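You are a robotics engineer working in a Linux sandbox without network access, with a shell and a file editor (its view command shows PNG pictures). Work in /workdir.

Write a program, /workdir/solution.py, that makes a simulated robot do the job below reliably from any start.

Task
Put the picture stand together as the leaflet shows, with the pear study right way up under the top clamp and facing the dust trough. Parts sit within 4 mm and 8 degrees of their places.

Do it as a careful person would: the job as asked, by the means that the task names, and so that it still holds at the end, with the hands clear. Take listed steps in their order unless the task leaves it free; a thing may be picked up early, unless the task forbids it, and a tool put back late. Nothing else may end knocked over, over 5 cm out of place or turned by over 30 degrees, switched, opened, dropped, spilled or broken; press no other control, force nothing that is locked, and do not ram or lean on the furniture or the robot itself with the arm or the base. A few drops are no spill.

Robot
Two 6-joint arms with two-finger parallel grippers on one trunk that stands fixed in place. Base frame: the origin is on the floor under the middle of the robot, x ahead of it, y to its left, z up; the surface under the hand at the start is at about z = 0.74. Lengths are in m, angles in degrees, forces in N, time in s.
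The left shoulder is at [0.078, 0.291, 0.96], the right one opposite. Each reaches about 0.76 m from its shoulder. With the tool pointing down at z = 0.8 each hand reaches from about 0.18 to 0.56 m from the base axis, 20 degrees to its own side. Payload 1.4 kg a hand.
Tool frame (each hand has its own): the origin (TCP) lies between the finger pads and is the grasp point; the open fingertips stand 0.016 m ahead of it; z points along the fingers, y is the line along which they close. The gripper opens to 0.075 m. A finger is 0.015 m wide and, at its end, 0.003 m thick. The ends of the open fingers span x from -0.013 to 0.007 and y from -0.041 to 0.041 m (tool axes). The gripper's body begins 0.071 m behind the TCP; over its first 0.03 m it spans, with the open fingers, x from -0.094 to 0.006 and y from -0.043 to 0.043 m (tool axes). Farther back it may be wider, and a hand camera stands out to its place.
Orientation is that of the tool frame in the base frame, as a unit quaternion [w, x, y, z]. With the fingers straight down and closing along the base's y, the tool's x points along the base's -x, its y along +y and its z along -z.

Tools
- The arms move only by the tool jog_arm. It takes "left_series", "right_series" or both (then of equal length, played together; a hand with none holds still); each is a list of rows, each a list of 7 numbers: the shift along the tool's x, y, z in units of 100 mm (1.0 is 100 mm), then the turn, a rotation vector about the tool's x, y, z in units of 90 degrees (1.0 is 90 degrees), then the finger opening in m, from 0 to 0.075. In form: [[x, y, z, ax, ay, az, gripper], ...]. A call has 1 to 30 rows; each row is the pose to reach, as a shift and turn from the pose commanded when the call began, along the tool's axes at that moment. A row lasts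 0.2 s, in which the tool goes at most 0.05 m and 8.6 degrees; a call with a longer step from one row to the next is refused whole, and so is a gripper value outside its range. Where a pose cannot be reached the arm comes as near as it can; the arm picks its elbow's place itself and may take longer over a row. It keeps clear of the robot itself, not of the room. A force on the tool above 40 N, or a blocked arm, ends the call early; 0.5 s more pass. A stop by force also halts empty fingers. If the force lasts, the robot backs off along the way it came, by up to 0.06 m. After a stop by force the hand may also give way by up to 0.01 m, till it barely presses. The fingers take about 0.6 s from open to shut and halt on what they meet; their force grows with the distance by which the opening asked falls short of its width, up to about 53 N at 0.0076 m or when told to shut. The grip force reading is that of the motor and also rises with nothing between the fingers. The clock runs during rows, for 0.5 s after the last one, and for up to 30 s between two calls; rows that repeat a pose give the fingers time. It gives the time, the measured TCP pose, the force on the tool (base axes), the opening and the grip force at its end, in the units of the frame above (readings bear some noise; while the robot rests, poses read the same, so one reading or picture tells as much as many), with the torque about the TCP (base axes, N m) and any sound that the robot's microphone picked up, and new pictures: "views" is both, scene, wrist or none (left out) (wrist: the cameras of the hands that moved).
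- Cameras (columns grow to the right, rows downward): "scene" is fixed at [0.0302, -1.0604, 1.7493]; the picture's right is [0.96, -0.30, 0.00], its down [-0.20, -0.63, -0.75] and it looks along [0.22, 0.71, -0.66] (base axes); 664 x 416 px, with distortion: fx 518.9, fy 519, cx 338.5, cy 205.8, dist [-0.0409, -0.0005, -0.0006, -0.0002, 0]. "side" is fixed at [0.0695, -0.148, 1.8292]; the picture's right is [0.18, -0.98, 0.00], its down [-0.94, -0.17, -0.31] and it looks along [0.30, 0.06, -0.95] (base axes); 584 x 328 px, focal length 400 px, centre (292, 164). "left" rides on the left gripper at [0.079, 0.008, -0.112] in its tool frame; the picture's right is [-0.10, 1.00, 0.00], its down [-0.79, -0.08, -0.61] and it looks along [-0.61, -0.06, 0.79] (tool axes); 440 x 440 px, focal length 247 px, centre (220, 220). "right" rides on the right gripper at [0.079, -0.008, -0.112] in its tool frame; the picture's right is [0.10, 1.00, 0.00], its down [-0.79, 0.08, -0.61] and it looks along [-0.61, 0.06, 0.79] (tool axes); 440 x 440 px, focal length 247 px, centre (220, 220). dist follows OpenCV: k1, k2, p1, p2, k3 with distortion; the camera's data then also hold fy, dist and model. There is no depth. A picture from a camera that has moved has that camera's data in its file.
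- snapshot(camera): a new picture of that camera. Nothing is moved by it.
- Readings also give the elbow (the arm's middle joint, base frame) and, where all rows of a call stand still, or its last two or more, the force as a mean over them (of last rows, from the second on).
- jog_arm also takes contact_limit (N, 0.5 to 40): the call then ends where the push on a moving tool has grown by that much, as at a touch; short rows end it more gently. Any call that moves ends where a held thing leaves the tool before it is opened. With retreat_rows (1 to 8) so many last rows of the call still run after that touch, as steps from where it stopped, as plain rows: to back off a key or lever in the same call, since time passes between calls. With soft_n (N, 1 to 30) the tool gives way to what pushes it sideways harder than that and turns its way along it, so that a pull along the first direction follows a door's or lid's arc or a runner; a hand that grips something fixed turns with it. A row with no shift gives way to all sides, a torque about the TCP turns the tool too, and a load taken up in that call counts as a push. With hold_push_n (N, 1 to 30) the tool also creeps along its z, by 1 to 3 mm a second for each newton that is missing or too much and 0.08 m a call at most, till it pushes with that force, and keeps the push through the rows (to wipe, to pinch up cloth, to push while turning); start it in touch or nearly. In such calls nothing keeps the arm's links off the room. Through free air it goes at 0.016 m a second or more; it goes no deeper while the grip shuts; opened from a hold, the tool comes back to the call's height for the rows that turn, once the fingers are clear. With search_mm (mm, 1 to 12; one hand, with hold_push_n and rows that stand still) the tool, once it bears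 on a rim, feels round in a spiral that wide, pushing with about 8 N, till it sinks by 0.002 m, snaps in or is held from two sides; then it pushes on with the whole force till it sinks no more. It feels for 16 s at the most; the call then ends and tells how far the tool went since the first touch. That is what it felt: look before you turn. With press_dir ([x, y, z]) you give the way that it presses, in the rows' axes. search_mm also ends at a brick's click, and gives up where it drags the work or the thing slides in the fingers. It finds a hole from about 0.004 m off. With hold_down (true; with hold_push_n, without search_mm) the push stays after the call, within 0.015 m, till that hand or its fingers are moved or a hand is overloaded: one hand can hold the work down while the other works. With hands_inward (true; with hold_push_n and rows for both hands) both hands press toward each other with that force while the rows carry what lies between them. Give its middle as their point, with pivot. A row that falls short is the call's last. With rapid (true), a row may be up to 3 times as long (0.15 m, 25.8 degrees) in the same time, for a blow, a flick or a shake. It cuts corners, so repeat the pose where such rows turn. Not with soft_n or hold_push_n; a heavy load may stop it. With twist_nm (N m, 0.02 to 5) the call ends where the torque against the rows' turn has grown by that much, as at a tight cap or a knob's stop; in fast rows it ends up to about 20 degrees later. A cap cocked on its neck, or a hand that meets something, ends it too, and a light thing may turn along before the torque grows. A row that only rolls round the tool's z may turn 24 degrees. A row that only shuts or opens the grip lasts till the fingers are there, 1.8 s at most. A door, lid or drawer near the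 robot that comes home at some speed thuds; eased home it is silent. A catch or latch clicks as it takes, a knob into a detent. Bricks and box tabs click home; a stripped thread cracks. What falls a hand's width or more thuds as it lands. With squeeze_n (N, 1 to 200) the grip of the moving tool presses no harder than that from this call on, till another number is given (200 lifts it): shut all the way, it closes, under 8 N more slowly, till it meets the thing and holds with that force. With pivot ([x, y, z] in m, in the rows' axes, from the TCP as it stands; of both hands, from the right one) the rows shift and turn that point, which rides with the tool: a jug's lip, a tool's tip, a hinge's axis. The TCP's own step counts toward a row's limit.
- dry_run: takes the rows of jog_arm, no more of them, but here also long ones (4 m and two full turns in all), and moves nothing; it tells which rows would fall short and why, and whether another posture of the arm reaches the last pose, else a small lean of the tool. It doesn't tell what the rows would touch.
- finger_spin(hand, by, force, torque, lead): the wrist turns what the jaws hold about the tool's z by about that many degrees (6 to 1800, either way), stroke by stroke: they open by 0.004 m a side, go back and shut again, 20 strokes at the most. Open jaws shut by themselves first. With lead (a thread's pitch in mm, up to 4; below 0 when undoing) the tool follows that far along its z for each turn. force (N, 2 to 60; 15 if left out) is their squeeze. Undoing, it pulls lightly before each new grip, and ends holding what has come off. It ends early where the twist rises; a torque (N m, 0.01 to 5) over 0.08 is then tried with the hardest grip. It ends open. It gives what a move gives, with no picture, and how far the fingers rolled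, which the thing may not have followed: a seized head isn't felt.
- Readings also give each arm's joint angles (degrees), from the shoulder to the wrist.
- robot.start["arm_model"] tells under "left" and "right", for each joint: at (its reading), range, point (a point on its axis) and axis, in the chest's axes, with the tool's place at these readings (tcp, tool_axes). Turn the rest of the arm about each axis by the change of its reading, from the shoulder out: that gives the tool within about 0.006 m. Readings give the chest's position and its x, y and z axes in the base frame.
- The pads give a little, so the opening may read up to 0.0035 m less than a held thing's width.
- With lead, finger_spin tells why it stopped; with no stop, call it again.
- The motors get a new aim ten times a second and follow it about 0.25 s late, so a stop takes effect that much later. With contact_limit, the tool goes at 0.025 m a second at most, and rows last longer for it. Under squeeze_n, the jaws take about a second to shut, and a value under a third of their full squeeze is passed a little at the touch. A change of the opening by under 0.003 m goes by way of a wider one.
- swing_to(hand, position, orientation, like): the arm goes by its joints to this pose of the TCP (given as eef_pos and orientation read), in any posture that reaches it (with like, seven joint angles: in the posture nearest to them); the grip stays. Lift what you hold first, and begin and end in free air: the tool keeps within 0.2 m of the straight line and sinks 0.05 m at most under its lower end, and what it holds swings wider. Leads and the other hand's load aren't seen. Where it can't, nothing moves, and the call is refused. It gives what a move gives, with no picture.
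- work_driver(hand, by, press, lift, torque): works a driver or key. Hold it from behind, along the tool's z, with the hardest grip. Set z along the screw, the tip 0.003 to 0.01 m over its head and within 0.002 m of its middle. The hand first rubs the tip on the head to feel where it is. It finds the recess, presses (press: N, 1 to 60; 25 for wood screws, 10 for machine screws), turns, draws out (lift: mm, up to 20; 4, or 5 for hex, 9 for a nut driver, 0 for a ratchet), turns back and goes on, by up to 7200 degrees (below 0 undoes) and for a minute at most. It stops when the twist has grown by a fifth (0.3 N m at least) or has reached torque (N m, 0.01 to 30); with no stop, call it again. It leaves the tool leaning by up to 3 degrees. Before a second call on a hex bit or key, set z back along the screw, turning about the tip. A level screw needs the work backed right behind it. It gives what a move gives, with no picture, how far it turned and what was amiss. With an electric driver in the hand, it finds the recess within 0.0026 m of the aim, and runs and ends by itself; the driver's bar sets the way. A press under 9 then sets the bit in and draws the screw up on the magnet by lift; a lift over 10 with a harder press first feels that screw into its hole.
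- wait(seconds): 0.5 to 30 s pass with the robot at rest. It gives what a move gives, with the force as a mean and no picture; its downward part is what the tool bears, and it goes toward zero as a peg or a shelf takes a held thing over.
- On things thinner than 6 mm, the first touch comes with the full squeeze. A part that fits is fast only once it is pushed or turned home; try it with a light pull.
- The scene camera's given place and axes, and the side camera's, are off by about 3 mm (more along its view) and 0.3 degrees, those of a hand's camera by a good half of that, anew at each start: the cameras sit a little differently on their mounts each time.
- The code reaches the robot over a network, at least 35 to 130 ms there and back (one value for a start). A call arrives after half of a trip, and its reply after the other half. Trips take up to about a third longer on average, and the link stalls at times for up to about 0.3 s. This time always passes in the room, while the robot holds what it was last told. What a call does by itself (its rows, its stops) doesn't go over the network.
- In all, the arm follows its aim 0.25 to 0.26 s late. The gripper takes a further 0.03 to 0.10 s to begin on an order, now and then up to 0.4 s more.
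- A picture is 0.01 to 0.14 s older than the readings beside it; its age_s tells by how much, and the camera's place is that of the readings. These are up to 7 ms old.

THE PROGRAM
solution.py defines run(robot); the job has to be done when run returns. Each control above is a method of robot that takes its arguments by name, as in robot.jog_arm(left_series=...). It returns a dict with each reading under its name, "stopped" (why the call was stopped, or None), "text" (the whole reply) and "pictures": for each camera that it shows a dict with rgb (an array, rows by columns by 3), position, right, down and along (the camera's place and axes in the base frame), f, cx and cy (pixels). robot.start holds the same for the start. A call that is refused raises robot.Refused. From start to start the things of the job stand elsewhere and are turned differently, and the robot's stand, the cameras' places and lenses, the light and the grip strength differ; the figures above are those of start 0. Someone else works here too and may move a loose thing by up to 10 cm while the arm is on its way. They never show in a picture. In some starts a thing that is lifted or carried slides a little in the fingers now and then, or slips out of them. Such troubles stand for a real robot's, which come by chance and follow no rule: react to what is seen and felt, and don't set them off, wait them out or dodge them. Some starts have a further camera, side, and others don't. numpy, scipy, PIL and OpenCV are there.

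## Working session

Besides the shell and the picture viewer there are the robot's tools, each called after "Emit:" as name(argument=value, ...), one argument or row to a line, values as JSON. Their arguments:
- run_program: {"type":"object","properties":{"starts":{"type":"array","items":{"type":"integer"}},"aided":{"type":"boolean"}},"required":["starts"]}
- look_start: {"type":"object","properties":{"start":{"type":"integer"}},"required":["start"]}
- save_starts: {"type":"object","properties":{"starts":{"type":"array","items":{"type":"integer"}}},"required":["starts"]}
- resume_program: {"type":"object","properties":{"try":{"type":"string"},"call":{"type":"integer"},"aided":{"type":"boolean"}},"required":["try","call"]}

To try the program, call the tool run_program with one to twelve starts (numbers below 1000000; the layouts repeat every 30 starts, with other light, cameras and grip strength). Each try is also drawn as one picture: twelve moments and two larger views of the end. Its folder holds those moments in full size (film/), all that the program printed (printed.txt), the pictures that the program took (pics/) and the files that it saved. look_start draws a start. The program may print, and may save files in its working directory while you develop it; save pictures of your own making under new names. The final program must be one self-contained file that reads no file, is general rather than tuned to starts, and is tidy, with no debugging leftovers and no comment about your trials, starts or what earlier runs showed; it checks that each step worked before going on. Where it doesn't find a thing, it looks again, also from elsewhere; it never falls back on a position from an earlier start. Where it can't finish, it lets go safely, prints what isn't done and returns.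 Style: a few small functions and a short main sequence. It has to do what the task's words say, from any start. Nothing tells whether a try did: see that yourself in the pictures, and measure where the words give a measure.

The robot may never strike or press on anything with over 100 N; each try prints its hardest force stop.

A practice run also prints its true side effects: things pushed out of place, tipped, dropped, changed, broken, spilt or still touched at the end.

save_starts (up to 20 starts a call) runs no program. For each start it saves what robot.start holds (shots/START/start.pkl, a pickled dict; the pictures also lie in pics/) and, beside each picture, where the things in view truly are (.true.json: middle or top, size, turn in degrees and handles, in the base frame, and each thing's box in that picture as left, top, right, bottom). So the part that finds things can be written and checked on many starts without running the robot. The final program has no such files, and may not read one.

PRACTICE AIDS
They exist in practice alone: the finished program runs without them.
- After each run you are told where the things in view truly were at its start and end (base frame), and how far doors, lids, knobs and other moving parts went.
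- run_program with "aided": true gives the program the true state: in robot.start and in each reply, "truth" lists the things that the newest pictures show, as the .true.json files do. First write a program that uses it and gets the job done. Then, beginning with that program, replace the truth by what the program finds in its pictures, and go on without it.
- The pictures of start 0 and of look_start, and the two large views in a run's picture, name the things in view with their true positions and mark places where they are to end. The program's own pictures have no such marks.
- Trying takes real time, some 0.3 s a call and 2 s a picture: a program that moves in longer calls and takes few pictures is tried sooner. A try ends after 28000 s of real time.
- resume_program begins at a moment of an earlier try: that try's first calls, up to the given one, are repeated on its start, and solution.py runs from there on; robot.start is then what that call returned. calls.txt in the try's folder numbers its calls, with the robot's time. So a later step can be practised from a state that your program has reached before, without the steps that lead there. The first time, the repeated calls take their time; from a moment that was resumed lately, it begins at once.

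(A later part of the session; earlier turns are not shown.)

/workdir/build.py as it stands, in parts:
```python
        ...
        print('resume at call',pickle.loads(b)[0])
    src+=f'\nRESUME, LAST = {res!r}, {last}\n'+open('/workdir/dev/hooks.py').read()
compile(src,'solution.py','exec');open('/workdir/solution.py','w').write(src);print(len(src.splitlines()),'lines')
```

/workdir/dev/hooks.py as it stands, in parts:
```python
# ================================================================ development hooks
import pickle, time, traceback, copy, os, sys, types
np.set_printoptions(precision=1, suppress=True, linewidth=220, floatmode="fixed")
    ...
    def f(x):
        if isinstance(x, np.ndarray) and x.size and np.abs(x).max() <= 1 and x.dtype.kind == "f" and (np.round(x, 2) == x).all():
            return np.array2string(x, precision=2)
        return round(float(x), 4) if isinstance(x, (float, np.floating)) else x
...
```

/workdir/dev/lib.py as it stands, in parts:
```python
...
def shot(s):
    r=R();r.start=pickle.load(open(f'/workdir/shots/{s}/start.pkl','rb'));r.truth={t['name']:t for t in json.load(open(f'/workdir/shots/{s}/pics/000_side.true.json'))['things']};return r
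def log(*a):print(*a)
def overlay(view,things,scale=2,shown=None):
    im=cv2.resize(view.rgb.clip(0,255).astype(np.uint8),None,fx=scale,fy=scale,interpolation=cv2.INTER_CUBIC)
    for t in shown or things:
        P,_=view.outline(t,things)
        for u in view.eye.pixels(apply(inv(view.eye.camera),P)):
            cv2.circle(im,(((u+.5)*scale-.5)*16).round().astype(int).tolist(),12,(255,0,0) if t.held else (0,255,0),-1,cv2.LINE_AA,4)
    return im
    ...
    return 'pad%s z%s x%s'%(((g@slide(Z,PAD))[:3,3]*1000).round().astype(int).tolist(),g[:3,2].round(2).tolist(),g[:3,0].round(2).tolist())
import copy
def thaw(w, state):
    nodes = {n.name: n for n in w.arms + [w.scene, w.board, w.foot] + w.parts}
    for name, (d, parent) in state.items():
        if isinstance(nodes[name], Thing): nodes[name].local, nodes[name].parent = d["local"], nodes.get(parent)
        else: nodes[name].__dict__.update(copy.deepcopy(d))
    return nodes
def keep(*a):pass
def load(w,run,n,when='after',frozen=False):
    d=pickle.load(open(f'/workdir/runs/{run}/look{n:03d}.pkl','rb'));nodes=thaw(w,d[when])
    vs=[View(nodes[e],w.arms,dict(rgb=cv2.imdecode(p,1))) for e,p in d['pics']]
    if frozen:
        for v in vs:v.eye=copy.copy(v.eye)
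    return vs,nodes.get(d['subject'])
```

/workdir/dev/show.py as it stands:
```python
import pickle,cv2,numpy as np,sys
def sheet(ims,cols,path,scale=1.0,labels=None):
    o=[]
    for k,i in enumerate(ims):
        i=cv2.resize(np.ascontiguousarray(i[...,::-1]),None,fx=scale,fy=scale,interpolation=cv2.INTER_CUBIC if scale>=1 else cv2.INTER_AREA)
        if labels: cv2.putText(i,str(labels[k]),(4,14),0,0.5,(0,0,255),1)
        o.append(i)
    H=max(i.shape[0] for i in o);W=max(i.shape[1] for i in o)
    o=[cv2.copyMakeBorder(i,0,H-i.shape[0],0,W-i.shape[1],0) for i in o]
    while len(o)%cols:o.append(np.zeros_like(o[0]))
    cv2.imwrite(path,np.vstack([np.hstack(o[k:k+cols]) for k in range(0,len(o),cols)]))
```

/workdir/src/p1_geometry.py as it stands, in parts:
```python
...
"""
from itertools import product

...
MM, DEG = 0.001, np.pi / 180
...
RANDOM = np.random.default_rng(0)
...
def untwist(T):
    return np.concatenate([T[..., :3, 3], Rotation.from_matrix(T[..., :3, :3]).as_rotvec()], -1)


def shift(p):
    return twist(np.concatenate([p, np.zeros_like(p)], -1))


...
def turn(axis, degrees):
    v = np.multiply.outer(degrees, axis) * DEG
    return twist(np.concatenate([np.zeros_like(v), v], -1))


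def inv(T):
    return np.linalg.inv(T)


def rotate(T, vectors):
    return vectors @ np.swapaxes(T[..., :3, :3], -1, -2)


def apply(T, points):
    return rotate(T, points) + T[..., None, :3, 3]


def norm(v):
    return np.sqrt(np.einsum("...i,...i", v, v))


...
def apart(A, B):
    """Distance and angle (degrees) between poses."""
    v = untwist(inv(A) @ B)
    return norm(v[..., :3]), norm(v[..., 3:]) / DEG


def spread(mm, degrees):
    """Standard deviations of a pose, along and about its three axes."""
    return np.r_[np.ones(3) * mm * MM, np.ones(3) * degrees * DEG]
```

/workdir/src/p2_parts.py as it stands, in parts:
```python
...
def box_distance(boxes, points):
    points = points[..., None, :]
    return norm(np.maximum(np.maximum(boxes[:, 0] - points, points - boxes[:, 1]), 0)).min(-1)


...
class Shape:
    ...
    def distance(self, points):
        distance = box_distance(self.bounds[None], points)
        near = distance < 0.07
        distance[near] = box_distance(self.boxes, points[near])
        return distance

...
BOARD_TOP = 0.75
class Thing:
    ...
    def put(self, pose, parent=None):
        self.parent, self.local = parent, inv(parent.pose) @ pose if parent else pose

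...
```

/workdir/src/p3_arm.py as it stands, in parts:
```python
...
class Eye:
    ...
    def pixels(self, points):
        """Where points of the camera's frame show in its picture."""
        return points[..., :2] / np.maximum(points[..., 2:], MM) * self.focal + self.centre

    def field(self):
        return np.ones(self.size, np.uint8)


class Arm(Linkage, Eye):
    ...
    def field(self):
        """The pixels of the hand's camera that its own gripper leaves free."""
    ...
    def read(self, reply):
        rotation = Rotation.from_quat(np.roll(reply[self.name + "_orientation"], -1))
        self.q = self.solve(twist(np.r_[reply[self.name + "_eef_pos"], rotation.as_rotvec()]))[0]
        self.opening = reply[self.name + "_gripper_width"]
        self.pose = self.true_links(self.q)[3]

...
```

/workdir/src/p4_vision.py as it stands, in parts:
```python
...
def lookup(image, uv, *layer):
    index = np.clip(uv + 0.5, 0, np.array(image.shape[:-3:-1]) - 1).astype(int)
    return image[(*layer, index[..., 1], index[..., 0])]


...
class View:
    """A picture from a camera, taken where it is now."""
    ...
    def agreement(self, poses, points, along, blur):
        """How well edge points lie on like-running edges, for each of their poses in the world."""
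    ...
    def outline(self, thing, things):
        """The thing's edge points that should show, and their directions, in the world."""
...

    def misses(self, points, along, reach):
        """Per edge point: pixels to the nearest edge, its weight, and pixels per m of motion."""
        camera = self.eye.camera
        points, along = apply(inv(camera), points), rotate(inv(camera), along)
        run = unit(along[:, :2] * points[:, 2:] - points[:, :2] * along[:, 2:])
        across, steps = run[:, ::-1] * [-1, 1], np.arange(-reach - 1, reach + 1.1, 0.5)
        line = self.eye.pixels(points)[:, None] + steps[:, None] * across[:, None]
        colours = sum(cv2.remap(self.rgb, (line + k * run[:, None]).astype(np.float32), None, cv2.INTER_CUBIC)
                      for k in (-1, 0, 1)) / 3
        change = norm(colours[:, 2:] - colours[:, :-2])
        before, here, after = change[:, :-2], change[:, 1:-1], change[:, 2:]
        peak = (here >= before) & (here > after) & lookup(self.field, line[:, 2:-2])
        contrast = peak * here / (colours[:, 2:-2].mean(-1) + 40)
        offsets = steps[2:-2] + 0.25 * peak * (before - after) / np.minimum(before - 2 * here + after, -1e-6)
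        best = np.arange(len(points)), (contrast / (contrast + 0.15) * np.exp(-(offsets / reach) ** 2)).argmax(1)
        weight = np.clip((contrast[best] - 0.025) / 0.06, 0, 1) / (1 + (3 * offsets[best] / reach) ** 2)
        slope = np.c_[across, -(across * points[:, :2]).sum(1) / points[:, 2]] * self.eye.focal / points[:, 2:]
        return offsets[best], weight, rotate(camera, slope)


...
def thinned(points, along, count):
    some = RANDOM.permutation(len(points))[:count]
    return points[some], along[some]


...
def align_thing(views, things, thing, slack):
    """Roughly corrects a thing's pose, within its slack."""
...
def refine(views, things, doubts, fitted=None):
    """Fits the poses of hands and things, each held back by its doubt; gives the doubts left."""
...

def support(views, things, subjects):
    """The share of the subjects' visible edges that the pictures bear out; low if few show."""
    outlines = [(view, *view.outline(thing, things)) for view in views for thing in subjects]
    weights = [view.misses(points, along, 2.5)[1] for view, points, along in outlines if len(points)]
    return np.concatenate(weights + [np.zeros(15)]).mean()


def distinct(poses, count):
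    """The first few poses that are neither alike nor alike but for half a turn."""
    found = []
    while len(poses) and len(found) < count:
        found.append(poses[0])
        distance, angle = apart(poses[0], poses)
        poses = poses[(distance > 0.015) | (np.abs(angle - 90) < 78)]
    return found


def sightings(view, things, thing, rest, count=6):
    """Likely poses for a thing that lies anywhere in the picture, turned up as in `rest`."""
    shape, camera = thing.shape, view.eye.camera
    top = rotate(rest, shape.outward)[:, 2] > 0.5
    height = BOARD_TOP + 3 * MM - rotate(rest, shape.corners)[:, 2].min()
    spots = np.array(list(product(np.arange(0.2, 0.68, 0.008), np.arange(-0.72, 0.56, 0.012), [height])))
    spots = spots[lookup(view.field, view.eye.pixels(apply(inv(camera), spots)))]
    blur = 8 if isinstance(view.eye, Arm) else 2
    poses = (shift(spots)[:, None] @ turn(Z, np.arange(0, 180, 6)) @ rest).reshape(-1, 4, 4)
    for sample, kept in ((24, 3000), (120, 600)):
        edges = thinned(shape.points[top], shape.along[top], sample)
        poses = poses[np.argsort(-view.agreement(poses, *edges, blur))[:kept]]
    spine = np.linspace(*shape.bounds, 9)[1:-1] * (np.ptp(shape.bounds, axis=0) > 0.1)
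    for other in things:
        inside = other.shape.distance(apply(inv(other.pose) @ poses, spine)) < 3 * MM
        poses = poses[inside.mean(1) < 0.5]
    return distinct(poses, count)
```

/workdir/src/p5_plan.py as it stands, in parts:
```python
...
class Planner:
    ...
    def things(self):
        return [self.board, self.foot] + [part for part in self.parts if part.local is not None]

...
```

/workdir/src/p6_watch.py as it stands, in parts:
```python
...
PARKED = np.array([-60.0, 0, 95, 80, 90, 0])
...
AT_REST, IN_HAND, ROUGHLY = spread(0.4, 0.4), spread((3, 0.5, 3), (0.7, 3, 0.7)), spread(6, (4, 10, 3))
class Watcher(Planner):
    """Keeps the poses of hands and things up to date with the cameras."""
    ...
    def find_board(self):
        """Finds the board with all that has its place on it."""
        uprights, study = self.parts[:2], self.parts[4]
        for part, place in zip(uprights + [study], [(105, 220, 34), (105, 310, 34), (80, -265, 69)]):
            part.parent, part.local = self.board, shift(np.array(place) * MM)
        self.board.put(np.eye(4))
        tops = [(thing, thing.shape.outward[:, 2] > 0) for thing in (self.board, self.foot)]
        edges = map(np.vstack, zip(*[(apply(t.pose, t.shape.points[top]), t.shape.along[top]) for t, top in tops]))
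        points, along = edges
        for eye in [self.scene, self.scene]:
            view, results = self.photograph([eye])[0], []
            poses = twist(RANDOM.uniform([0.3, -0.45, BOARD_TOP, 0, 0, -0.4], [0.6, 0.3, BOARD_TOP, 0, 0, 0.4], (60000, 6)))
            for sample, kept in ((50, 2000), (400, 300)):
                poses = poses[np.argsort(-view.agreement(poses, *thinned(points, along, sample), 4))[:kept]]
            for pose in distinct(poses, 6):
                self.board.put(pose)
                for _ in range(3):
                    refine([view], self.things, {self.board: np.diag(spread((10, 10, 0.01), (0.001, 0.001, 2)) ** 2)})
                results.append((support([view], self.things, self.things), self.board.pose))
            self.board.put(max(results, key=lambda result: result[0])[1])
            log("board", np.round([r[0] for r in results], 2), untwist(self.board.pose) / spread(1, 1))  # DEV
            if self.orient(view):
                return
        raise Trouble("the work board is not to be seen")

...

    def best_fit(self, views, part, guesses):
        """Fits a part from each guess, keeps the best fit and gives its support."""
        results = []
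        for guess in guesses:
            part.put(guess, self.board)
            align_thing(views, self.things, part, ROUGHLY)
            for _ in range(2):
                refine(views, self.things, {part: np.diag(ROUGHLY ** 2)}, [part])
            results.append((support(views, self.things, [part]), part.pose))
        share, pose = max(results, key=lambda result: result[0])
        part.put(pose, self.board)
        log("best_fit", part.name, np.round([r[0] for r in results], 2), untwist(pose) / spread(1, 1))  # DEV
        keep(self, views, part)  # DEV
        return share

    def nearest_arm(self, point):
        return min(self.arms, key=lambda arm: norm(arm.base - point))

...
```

View /workdir/pics/m1.png

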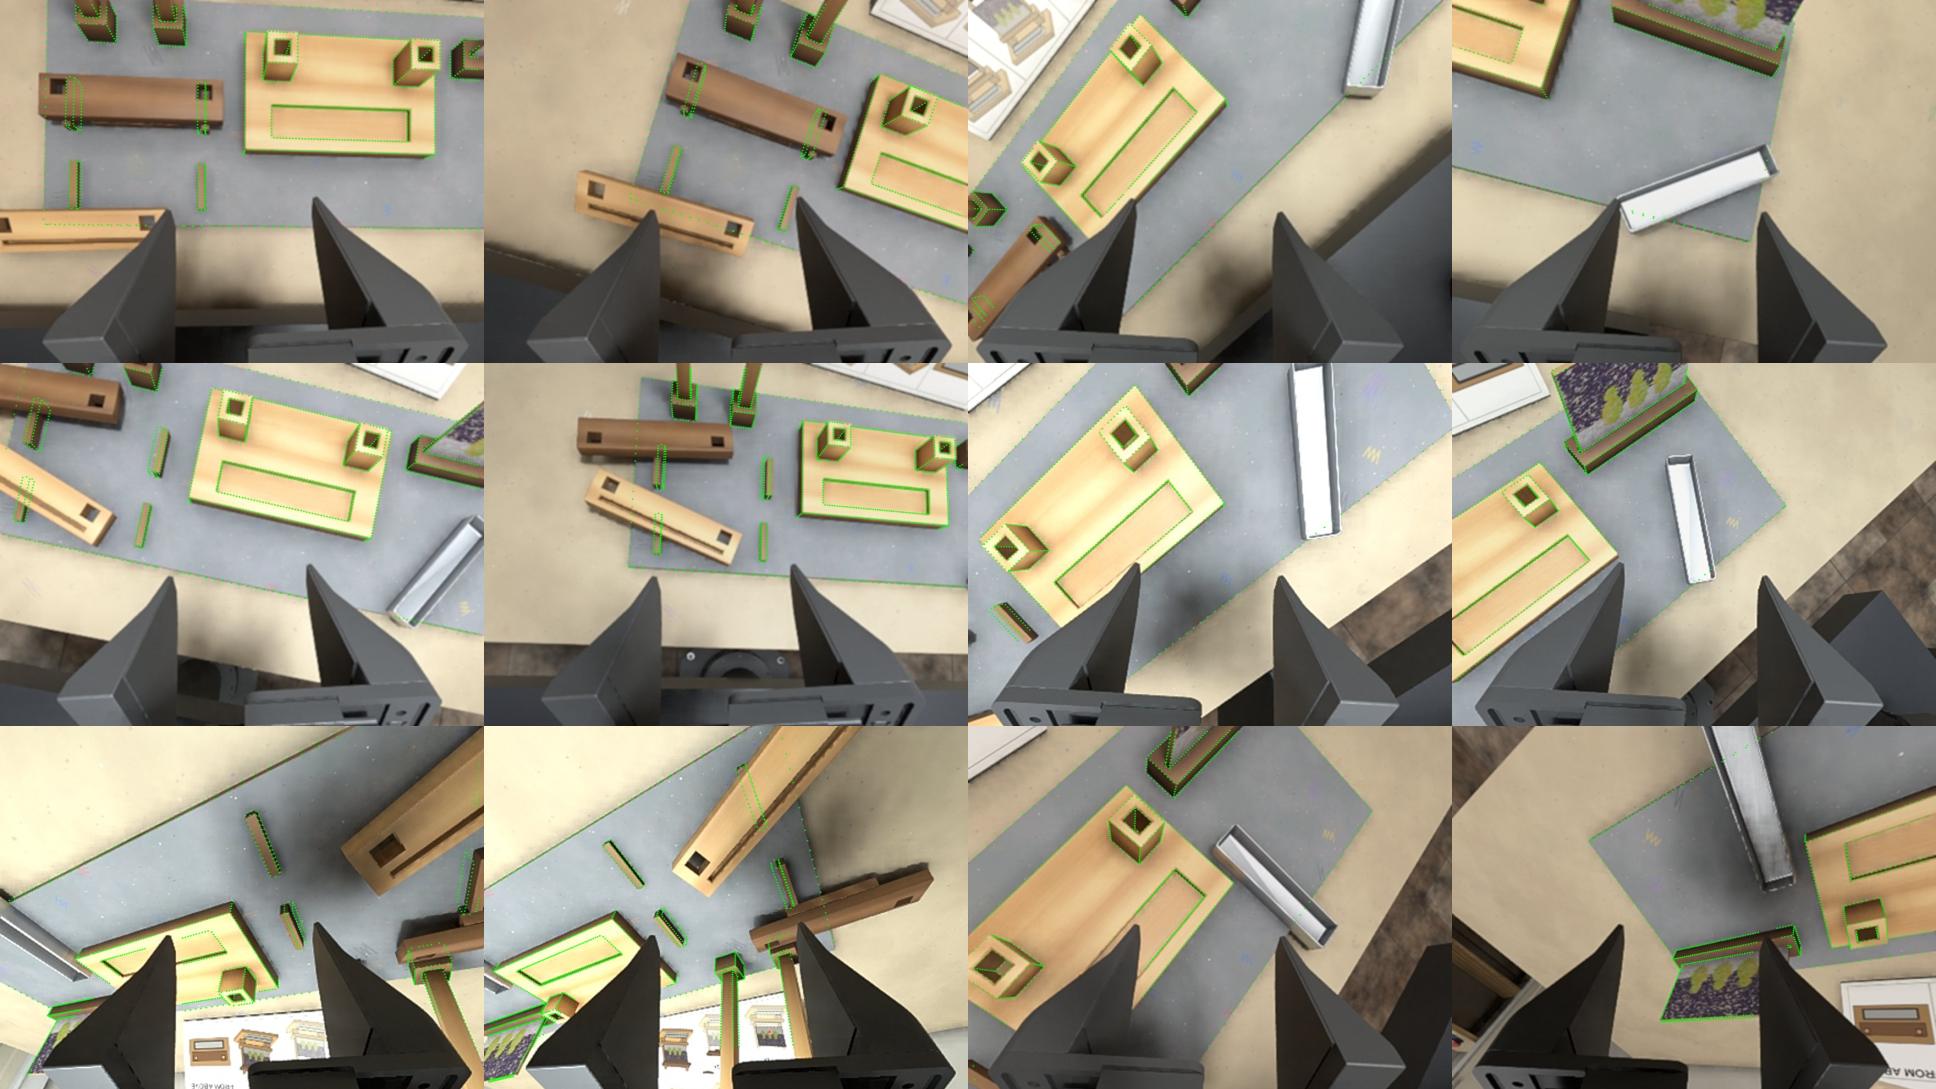

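```bash
cd /workdir && ./py - <<'E'
s=open('src/p4_vision.py').read()
a=s.index('def support(');b=s.index('def distinct(')
s=s[:a]+'''def edge_weights(views, things, subjects):
    """For each of the subjects' edge points that should show: how well a picture bears it out."""
    outlines = [(view, *view.outline(thing, things)) for view in views for thing in subjects]
    weights = [view.misses(points, along, 2.5)[1] for view, points, along in outlines if len(points)]
    return np.concatenate(weights + [np.zeros(15)])


def support(views, things, subjects):
    return edge_weights(views, things, subjects).mean()


'''+s[b:]
a=s.index('def sightings(')
s=s[:a]+'''def likeliest(views, poses, points, along):
    """The poses, best first, in which edge points agree best with the pictures."""
    for sample, kept in ((24, 5000), (200, 1000)):
        edges = thinned(points, along, sample)
        merit = sum(view.agreement(poses, *edges, 8 if isinstance(view.eye, Arm) else 4) for view in views)
        poses = poses[np.argsort(-merit)[:kept]]
    return poses


def sightings(views, things, shape, rest):
    """Likely poses for a shape that lies anywhere on the table, turned up as in `rest`."""
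    top = rotate(rest, shape.outward)[:, 2] > 0.5
    height = BOARD_TOP + 3 * MM - np.percentile(rotate(rest, shape.points)[:, 2], 20)
    spots = np.array(list(product(np.arange(0.2, 0.64, 0.008), np.arange(-0.72, 0.56, 0.012), [height])))
    spots = spots[sum(lookup(view.field, view.eye.pixels(apply(inv(view.eye.camera), spots))) for view in views) > 1]
    for thing in things[1:]:
        spots = spots[box_distance(thing.shape.bounds[None], apply(inv(thing.pose), spots)) > 8 * MM]
    poses = (shift(spots)[:, None] @ turn(Z, np.arange(0, 180, 6)) @ rest).reshape(-1, 4, 4)
    return distinct(likeliest(views, poses, shape.points[top], shape.along[top]), 8)


'''
open('src/p4_vision.py','w').write(s)
s=open('src/p6_watch.py').read()
s=s.replace('''            for sample, kept in ((50, 2000), (400, 300)):
                poses = poses[np.argsort(-view.agreement(poses, *thinned(points, along, sample), 4))[:kept]]
            for pose in distinct(poses, 6):''','''            for pose in distinct(likeliest([view], poses, points, along), 6):''')
a=s.index('    def best_fit(');b=s.index('    def nearest_arm(')
s=s[:a]+'''    def rests(self, part):
        """Whether a part's pose is that of a thing that lies on others without reaching into them."""
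        others = [self.scenery[0]] + [thing for thing in self.things if thing is not part]
        core = apply(part.pose, part.shape.points - 4 * MM * part.shape.outward)
        gaps = np.min([thing.shape.distance(apply(inv(thing.pose), core)) for thing in others], 0)
        return gaps.min() < 0.011 and (gaps == 0).mean() < 0.02

    def best_fit(self, views, part, guesses):
        """Fits a part from each guess, keeps the best fit and gives its support."""
        results = []
        for guess in guesses:
            part.put(guess, self.board)
            align_thing(views, self.things, part, ROUGHLY)
            refine(views, self.things, {part: np.diag(ROUGHLY ** 2)}, [part])
            weights = edge_weights(views, self.things, [part]) * self.rests(part)
            results.append(((weights - 0.45).sum(), weights.mean(), part.pose))
        _, share, pose = max(results, key=lambda result: result[0])
        part.put(pose, self.board)
        log("best_fit", part.name, [(int(r[0]), round(float(r[1]), 2), "=" * int(apart(pose, r[2])[0] < 0.004 and apart(pose, r[2])[1] < 5)) for r in sorted(results, key=lambda r: -r[0])[:9]], untwist(pose) / spread(1, 1))  # DEV
        keep(self, views, part)  # DEV
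        return share

'''+s[b:]
open('src/p6_watch.py','w').write(s)
E
cat > dev/t14.py <<'E'
exec(open('dev/lib.py').read())
class Fake:
    def __init__(s,run,st):
        s.start=st;s.p=json.load(open(f'runs/{run}/pics/005_scene.json'));s.p['rgb']=cv2.imread(f'runs/{run}/pics/005_scene.png')[...,::-1]
for s in (1,2,11,12,6,9):
    r=shot(s);f=Fake(f'012_start{s}',r.start);w=Watcher(f)
    for a in w.arms:a.q=PARKED
    w.photograph=lambda e:[View(w.scene,w.arms,f.p)]
    try:w.find_board()
    except Trouble as e:print(e)
E
cat > dev/t15.py <<'E'
exec(open('dev/lib.py').read())
for run in sys.argv[1:]:
    run=os.path.basename(run)
    if not os.path.exists(f'runs/{run}/look005.pkl'):continue
    s=int(run.split('start')[1]);r=shot(s%30);w=Watcher(r);V=[]
    for n in range(1,6):V+=load(w,run,n,frozen=True)[0]
    B=w.board.pose@inv(shift(np.r_[r.truth['picture stand work board']['centre'][:2],.75]))
    print('==',run)
    for k,n in((2,'grooved ledge'),(5,'top clamp'),(3,'dust trough')):
        p=w.parts[k];t=time.time();G=sightings(V,w.things,p.shape,np.eye(4));t1=time.time()-t
        w.best_fit(V,p,[g@turn(Z,a) for g in G for a in (0,180)[:3-len(p.seats)]])
        w.best_fit(V,p,[p.pose@turn(Z,a)@turn(Y,b) for b in(-15,0,15) for a in (0,180)[:3-len(p.seats)]])
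        T=inv(B)@p.pose;c=apply(T,p.shape.bounds.mean(0)[None])[0];tr=r.truth[n]
        print('   ',n,'err',(c-tr['centre'])/MM,'yaw',round((np.degrees(np.arctan2(-T[0,1],T[1,1]))-90-tr['yaw']+180)%360-180,1),'tilt',round(np.degrees(np.arccos(T[2,2])),1),tr['tilt'],'t',round(t1,1),round(time.time()-t,1))
E
./py dev/t14.py; ./py dev/t15.py runs/012_* > /tmp/o.txt; grep -v best_fit /tmp/o.txt; head -14 /tmp/o.txt | grep best_fit | cut -c1-200
```

```text
board [0.27 0.23 0.2  0.24 0.26 0.37] [ 395.41 -182.35  750.      0.     -0.      9.01]
orient scene [0.36 0.38 0.4  0.36] [-2.44  9.11  0.92 -0.7  -0.56 -0.94]
board [0.55 0.29 0.39 0.21 0.23 0.25] [ 456.08 -155.56  750.      0.     -0.     -1.14]
orient scene [0.88] [-11.24   5.71   3.01   0.33   0.4    0.98]
board [0.32 0.3  0.3  0.32 0.27 0.29] [ 408.37 -215.32  750.     -0.     -0.      6.32]
orient scene [0.42 0.38 0.39 0.39] [  0.29   2.23 -13.22  -0.84  -1.23  -1.53]
board [0.42 0.4  0.31 0.38 0.42 0.29] [ 451.35 -210.5   750.     -0.     -0.     -1.56]
orient scene [0.73] [ -6.72   2.17 -10.68  -0.35   0.38   1.28]
board [0.75 0.59 0.52 0.46 0.47 0.38] [ 415.62 -199.73  750.     -0.     -0.      0.02]
orient scene [0.86] [ 1.31 -0.51 -2.71  0.04 -0.11  0.08]
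board [0.19 0.18 0.21 0.15 0.22 0.17] [376.87 147.8  750.     0.    -0.    -0.17]
orient scene [0.26 0.26 0.26 0.28] [-2.57 -0.67  4.44 -0.05  0.1   0.09]
board [0.18 0.21 0.2  0.2  0.17 0.18] [377.1  161.6  750.     0.    -0.    -0.22]
orient scene [0.25 0.27 0.25 0.27] [-3.89 -1.82  2.15  0.17 -0.27  0.33]
the work board is not to be seen
board [0.51 0.38 0.34 0.35 0.39 0.43] [ 453.5  -159.    750.      0.      0.     -0.28]
orient scene [0.85] [-5.19  4.73 -4.81 -0.43  0.04  0.41]
board [0.71 0.66 0.5  0.47 0.43 0.46] [ 417.39 -108.23  750.     -0.     -0.      0.03]
orient scene [0.8] [ 1.31  0.47 -8.39  0.08 -0.12  0.06]
== 012_start0
    grooved ledge err [ 247.9  -342.8   -10.99] yaw 179.5 tilt 0.7 18 t 1.3 4.2
    top clamp err [ 0.51  0.37 -0.67] yaw -0.1 tilt 0.4 0 t 1.3 3.9
    dust trough err [ 40.72 285.   -27.45] yaw -35.2 tilt 149.9 0 t 1.2 2.4
== 012_start13
    grooved ledge err [  81.24 -313.46  -27.64] yaw -12.9 tilt 56.8 3 t 1.6 5.2
    top clamp err [-0.25  0.31  0.54] yaw -0.0 tilt 0.3 0 t 1.6 4.7
    dust trough err [ 45.03 514.11   7.48] yaw 18.9 tilt 5.1 13 t 1.5 3.1
== 012_start23
    grooved ledge err [ 191.23 -627.95  -27.72] yaw -20.1 tilt 3.4 9 t 1.5 5.1
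    top clamp err [-136.35 -544.59  -19.87] yaw -87.9 tilt 30.0 25 t 1.4 4.3
    dust trough err [ 183.53 -113.     -1.81] yaw -89.1 tilt 4.1 0 t 1.4 2.9
== 012_start3
    grooved ledge err [ 200.84 -325.23   -3.7 ] yaw -159.9 tilt 1.4 4 t 1.6 5.3
    top clamp err [ 0.59 -0.04 -1.28] yaw 0.2 tilt 8.8 9 t 1.6 4.0
    dust trough err [ 1.1  -0.61 -2.47] yaw 179.9 tilt 0.7 0 t 1.6 3.0
== 012_start4
    grooved ledge err [ 377.22 -277.58   -1.51] yaw 169.1 tilt 39.0 13 t 1.3 4.4
    top clamp err [-134.95  -40.87   -8.5 ] yaw -160.3 tilt 15.1 0 t 1.2 3.5
    dust trough err [-0.5  -1.03 -3.18] yaw -0.4 tilt 0.5 0 t 1.2 2.5
== 012_start5
    grooved ledge err [-0.04  0.06 -1.01] yaw -0.1 tilt 2.6 3 t 1.3 4.6
    top clamp err [  88.55 -411.15  -33.59] yaw -169.9 tilt 7.2 8 t 1.3 4.2
    dust trough err [289.93 101.51 -25.57] yaw 0.3 tilt 15.9 0 t 1.2 2.8
== 012_start6
    grooved ledge err [129.09  52.94  11.66] yaw 171.1 tilt 35.1 22 t 1.3 4.0
    top clamp err [  5.14  -2.17 -41.63] yaw 177.1 tilt 57.7 0 t 1.3 2.8
    dust trough err [218.38 -48.06   1.65] yaw 175.2 tilt 3.3 0 t 1.2 2.2
== 012_start9
    grooved ledge err [ 0.83  0.15 -0.13] yaw -0.4 tilt 20.4 19 t 1.5 4.4
    top clamp err [-0.1   0.35  0.29] yaw 0.1 tilt 0.1 0 t 1.4 3.6
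    dust trough err [197.62  -8.21  -1.82] yaw 125.3 tilt 3.6 0 t 1.3 2.4
best_fit ledge [(-73, 0.36, '='), (-165, 0.32, ''), (-210, 0.29, ''), (-218, 0.29, ''), (-218, 0.28, ''), (-233, 0.0, ''), (-256, 0.0, ''), (-267, 0.0, ''), (-324, 0.0, '')] [ 533.66 -168.05  758.32  
best_fit ledge [(-157, 0.0, '='), (-232, 0.0, ''), (-271, 0.0, ''), (-323, 0.0, ''), (-341, 0.0, ''), (-378, 0.0, '')] [ 500.95 -169.34  747.01    0.72    0.87 -179.5 ]
best_fit top clamp [(295, 0.85, '='), (294, 0.85, '='), (205, 0.73, ''), (-40, 0.38, ''), (-45, 0.4, ''), (-69, 0.32, ''), (-239, 0.0, ''), (-256, 0.0, ''), (-281, 0.0, '')] [410.77 104.9  767.28  -0.
best_fit top clamp [(294, 0.85, '='), (294, 0.85, '='), (293, 0.85, '='), (205, 0.73, ''), (205, 0.73, ''), (204, 0.73, '')] [410.75 104.91 767.32  -0.3    0.33  -0.09]
best_fit dust trough [(-182, 0.0, '='), (-238, 0.0, ''), (-240, 0.0, ''), (-246, 0.0, ''), (-265, 0.0, ''), (-353, 0.0, ''), (-353, 0.0, ''), (-366, 0.0, '')] [ 351.22 -183.46  751.36    0.21   70.05 
best_fit dust trough [(-20, 0.0, '='), (-75, 0.0, ''), (-176, 0.0, '')] [ 343.77 -176.42  733.55   -0.21  149.96    3.14]
best_fit ledge [(-234, 0.0, '='), (-462, 0.0, ''), (-467, 0.0, ''), (-504, 0.0, ''), (-523, 0.0, ''), (-534, 0.0, ''), (-538, 0.0, ''), (-543, 0.0, ''), (-544, 0.0, '')] [ 399.52 -212.35  750.85   -0.
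best_fit ledge [(-87, 0.0, '='), (-96, 0.0, ''), (-105, 0.0, ''), (-149, 0.0, ''), (-216, 0.0, ''), (-221, 0.0, '')] [ 427.16 -211.97  738.36  -85.49    0.09 -158.17]
```

```bash
cd /workdir && cat > dev/t16.py <<'E'
exec(open('dev/lib.py').read())
ims=[]
for s in (12,2):
    r=shot(s);w=Watcher(r);p=json.load(open(f'runs/012_start{s}/pics/005_scene.json'));p['rgb']=cv2.imread(f'runs/012_start{s}/pics/005_scene.png')[...,::-1]
    for a in w.arms:a.q=PARKED
    v=View(w.scene,w.arms,p);w.board.put(shift(np.r_[r.truth['picture stand work board']['centre'][:2],.75]))
    for t in (w.board,w.foot):
        top=t.shape.outward[:,2]>0;print(top.sum(),v.agreement(t.pose[None],t.shape.points[top],t.shape.along[top],4))
    E=v.edges[4];hsv=np.dstack([E.argmax(0)*15,np.full(E.shape[1:],255),E.max(0).clip(0,127)*2]).astype(np.uint8)
    ims+=[overlay(v,w.things,1),cv2.cvtColor(hsv,cv2.COLOR_HSV2RGB)]
sheet(ims,2,'pics/m1.png',1.3)
E
./py dev/t16.py
```

```text
1056 [0.08]
598 [0.05]
1056 [0.15]
598 [0.]
```

View /workdir/pics/m1.png

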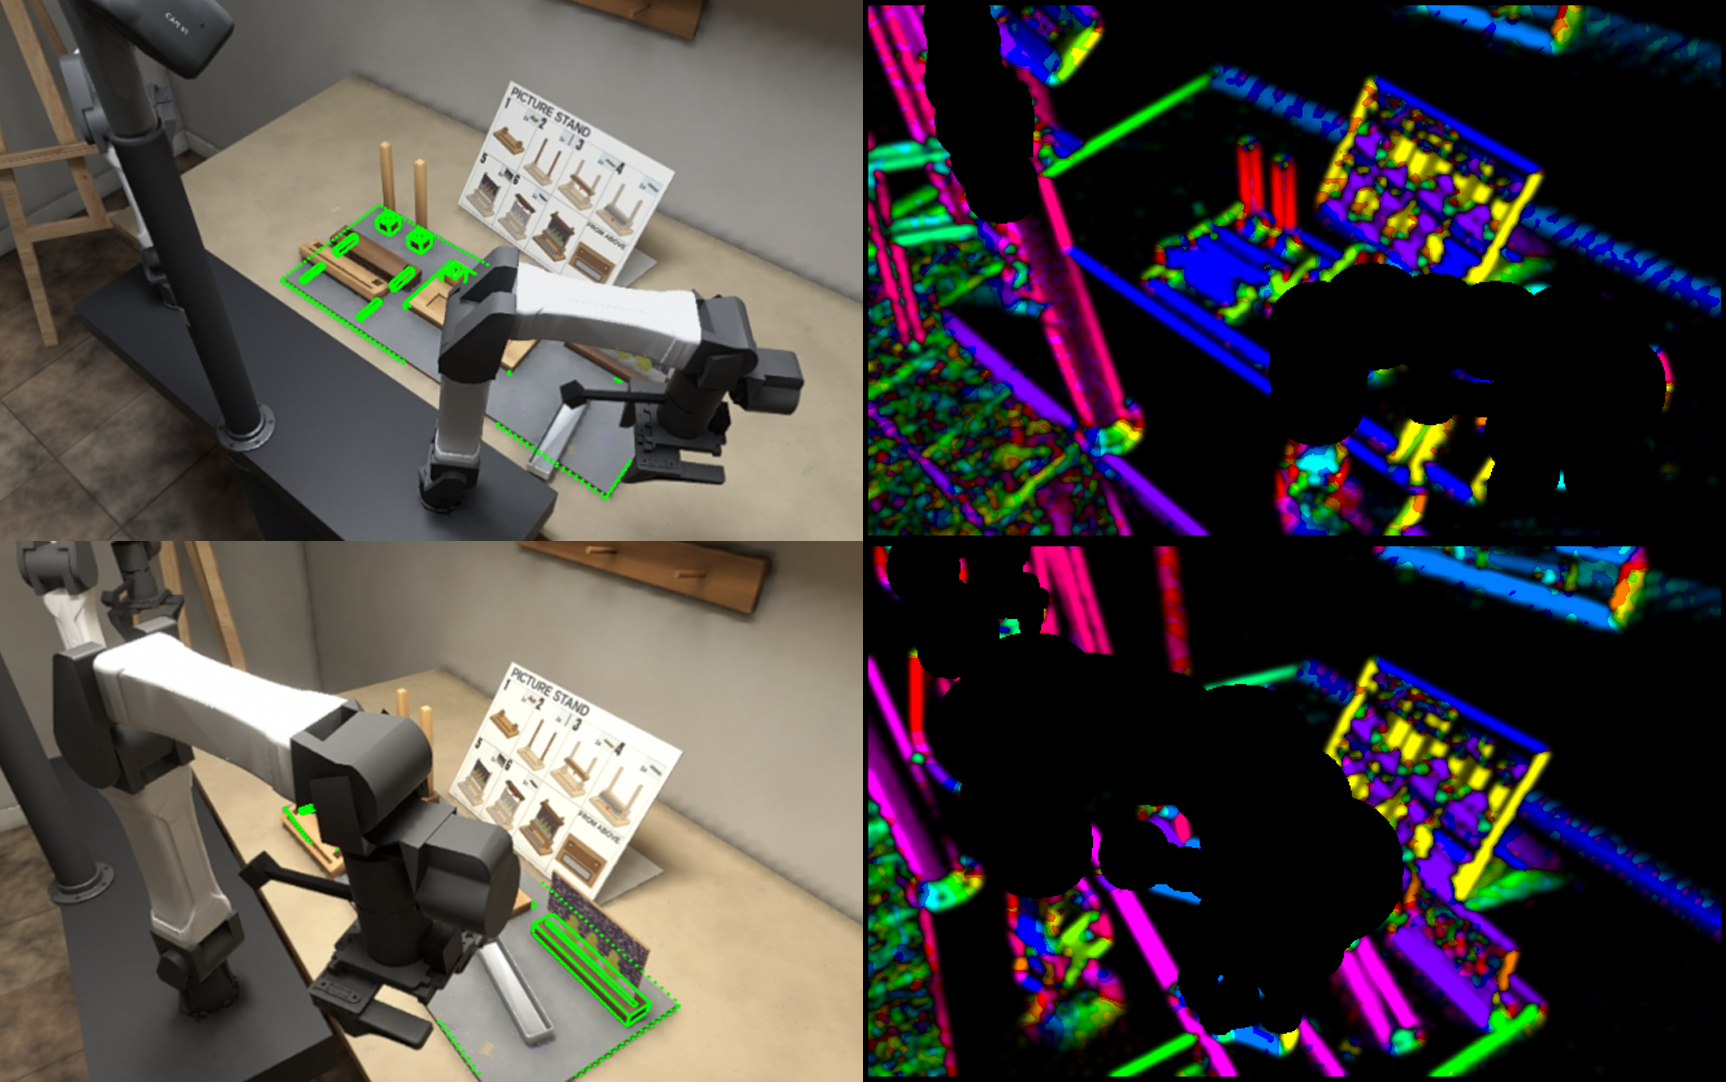

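```bash
cd /workdir && ./py - <<'E'
s=open('src/p4_vision.py').read()
s=s.replace('''    def misses(self''','''    def beside(self, things):
        """This view without the edges that the things account for."""
        view, left = copy(self), np.ones(self.field.shape, np.uint8)
        for points, along in (self.outline(thing, things) for thing in things):
            ends = self.eye.pixels(apply(inv(self.eye.camera), np.stack([points - 4 * MM * along, points + 4 * MM * along], 1)))
            cv2.polylines(left, list(ends.round().astype(np.int32)), False, 0, 4)
        view.edges = {0: self.edges[0] * left}
        return view

    def misses(self''')
s=s.replace('''    return distinct(likeliest(views, poses, shape.points[top], shape.along[top]), 8)''','''    poses = likeliest([view.beside(things) for view in views], poses, shape.points[top], shape.along[top])
    return distinct(poses, 8)''')
s=s.replace("((24, 5000), (200, 1000))","((32, 8000), (200, 4000))")
s=s.replace("    some = RANDOM.permutation(len(points))[:count]\n","    some = np.argsort((np.arange(len(points)) * 0.618034 + RANDOM.random()) % 1)[:count]\n")
s=s.replace("poses[(distance > 0.015) | (np.abs(angle - 90) < 78)]","poses[(distance > 0.03) | (np.abs(angle - 90) < 70)]")
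open('src/p4_vision.py','w').write(s)
s=open('src/p1_geometry.py').read()
s=s.replace("from itertools","from copy import copy\nfrom itertools")
open('src/p1_geometry.py','w').write(s)
for f in('dev/lib.py','dev/hooks.py'):
    s=open(f).read()
    s=s.replace("import copy\n","from copy import deepcopy\n").replace("traceback, copy, os, sys, types","traceback, os, sys, types\nfrom copy import deepcopy").replace("copy.deepcopy","deepcopy").replace("copy.copy","copy")
    open(f,'w').write(s)
s=open('dev/t15.py').read()
s=s.replace("t1=time.time()-t\n","t1=time.time()-t;print('     cands',[int(norm(g[:3,3]-r.truth[n]['centre'])/MM) for g in G])\n")
open('dev/t15.py','w').write(s)
E
./py dev/t15.py runs/012_* > /tmp/o.txt; grep -v best_fit /tmp/o.txt
```

```text
== 012_start0
     cands [212, 167, 226, 203, 636, 185, 156, 12]
    grooved ledge err [ 157.39 -101.73   30.77] yaw 179.6 tilt 23.0 18 t 1.9 4.7
     cands [578, 168, 15, 291, 597, 275, 256, 190]
    top clamp err [ 121.01 -242.94   -2.92] yaw -177.9 tilt 12.7 0 t 1.9 4.0
     cands [10, 626, 38, 661, 49, 445, 590, 265]
    dust trough err [289.28 363.07 -38.02] yaw 142.7 tilt 61.0 0 t 1.9 2.8
== 012_start13
     cands [114, 12, 29, 131, 108, 39, 51, 164]
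    grooved ledge err [-0.26  1.02  0.55] yaw -0.4 tilt 3.6 3 t 2.3 5.5
     cands [15, 39, 39, 73, 309, 61, 279, 73]
    top clamp err [-0.27  0.29  0.49] yaw -0.1 tilt 0.4 0 t 2.2 5.1
     cands [10, 392, 373, 413, 28, 45, 437, 199]
    dust trough err [ 0.26 -0.78 -1.49] yaw 179.9 tilt 12.3 13 t 2.2 3.7
== 012_start23
     cands [510, 510, 513, 474, 474, 511, 517, 380]
    grooved ledge err [  68.95 -516.71  -23.35] yaw -118.5 tilt 26.4 9 t 2.1 6.0
     cands [159, 11, 415, 161, 583, 381, 167, 449]
    top clamp err [-1.24 -0.01  0.81] yaw -0.3 tilt 24.5 25 t 2.1 4.6
     cands [494, 26, 149, 530, 48, 41, 458, 87]
    dust trough err [-12.67 523.68   8.77] yaw -65.8 tilt 5.2 0 t 2.2 3.7
== 012_start3
     cands [562, 538, 526, 575, 116, 31, 540, 16]
    grooved ledge err [ 0.2   0.32 -0.51] yaw 0.5 tilt 3.5 4 t 2.4 5.7
     cands [580, 586, 17, 562, 36, 607, 43, 560]
    top clamp err [ 0.59 -0.04 -1.29] yaw 0.2 tilt 8.8 9 t 2.4 5.1
     cands [11, 32, 41, 66, 41, 27, 74, 48]
    dust trough err [ 29.9  -10.75  -9.06] yaw 179.9 tilt 23.4 0 t 2.3 3.8
== 012_start4
     cands [440, 413, 462, 475, 395, 8, 439, 372]
    grooved ledge err [ 0.6  -0.27 -4.52] yaw -0.4 tilt 12.5 13 t 2.0 5.3
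     cands [509, 15, 544, 39, 329, 295, 360, 334]
    top clamp err [ 0.32  0.24 -0.24] yaw 0.1 tilt 0.6 0 t 2.0 4.5
     cands [5, 34, 405, 38, 71, 444, 423, 389]
    dust trough err [-0.81  6.15 -8.55] yaw -0.4 tilt 2.3 0 t 1.8 3.1
== 012_start5
     cands [4, 36, 46, 390, 368, 409, 432, 347]
    grooved ledge err [ 0.08  0.11 -1.12] yaw -0.1 tilt 2.5 3 t 1.8 4.8
     cands [15, 36, 383, 42, 416, 345, 379, 483]
    top clamp err [ 0.55 -0.27 -0.44] yaw -0.1 tilt 7.6 8 t 1.8 4.1
     cands [347, 311, 318, 296, 319, 336, 285, 25]
    dust trough err [  6.13  -0.45 -16.14] yaw -0.1 tilt 30.2 0 t 1.7 2.9
== 012_start6
     cands [153, 141, 171, 405, 416, 498, 380, 131]
    grooved ledge err [129.52  81.26  10.42] yaw 172.6 tilt 34.7 22 t 1.8 4.4
     cands [480, 512, 154, 547, 17, 443, 174, 582]
    top clamp err [-137.6   -66.37   -8.03] yaw -172.4 tilt 17.3 0 t 1.8 3.6
     cands [5, 39, 33, 75, 213, 37, 479, 69]
    dust trough err [218.1  -48.06   2.14] yaw 175.0 tilt 3.7 0 t 1.8 2.9
== 012_start9
     cands [4, 425, 40, 174, 33, 390, 152, 451]
    grooved ledge err [ 0.88  0.05 -0.44] yaw -0.4 tilt 20.6 19 t 2.2 4.9
     cands [24, 523, 541, 55, 27, 89, 548, 506]
    top clamp err [-0.12  0.35  0.29] yaw 0.1 tilt 0.0 0 t 2.0 4.2
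     cands [14, 20, 53, 53, 34, 39, 329, 86]
    dust trough err [302.33 151.17  10.92] yaw 116.6 tilt 39.2 0 t 2.0 3.0
```

```bash
cd /workdir && cat > dev/t17.py <<'E'
exec(open('dev/lib.py').read())
ims=[]
for s,k,n in ((0,3,'dust trough'),(3,3,'dust trough'),(6,3,'dust trough'),(9,3,'dust trough')):
    r=shot(s%30);w=Watcher(r);V=[]
    for j in range(1,6):V+=load(w,f'012_start{s}',j,frozen=True)[0]
    B=w.board.pose@inv(shift(np.r_[r.truth['picture stand work board']['centre'][:2],.75]));tr=r.truth[n];p=w.parts[k]
    p.put(B@shift(np.array(tr['centre']))@turn(Z,tr['yaw']+90));print([round(support([v],w.things,[p]),2) for v in V],w.rests(p))
    for v in V[2:4]:
        c=(v.eye.pixels(apply(inv(v.eye.camera),p.pose[None,:3,3]))[0]*3).astype(int)+240
        for im in (overlay(v,[],3),overlay(v,w.things,3,[p])):ims.append(cv2.copyMakeBorder(im,*[480]*4,0)[c[1]:c[1]+480,c[0]:c[0]+480])
sheet(ims,4,'pics/m1.png',1)
E
./py dev/t17.py
```

```text
[np.float64(0.0), np.float64(0.0), np.float64(0.58), np.float64(0.52), np.float64(0.65)] False
[np.float64(0.67), np.float64(0.0), np.float64(0.67), np.float64(0.68), np.float64(0.69)] False
[np.float64(0.02), np.float64(0.0), np.float64(0.63), np.float64(0.57), np.float64(0.6)] False
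[np.float64(0.0), np.float64(0.06), np.float64(0.77), np.float64(0.75), np.float64(0.58)] False
```

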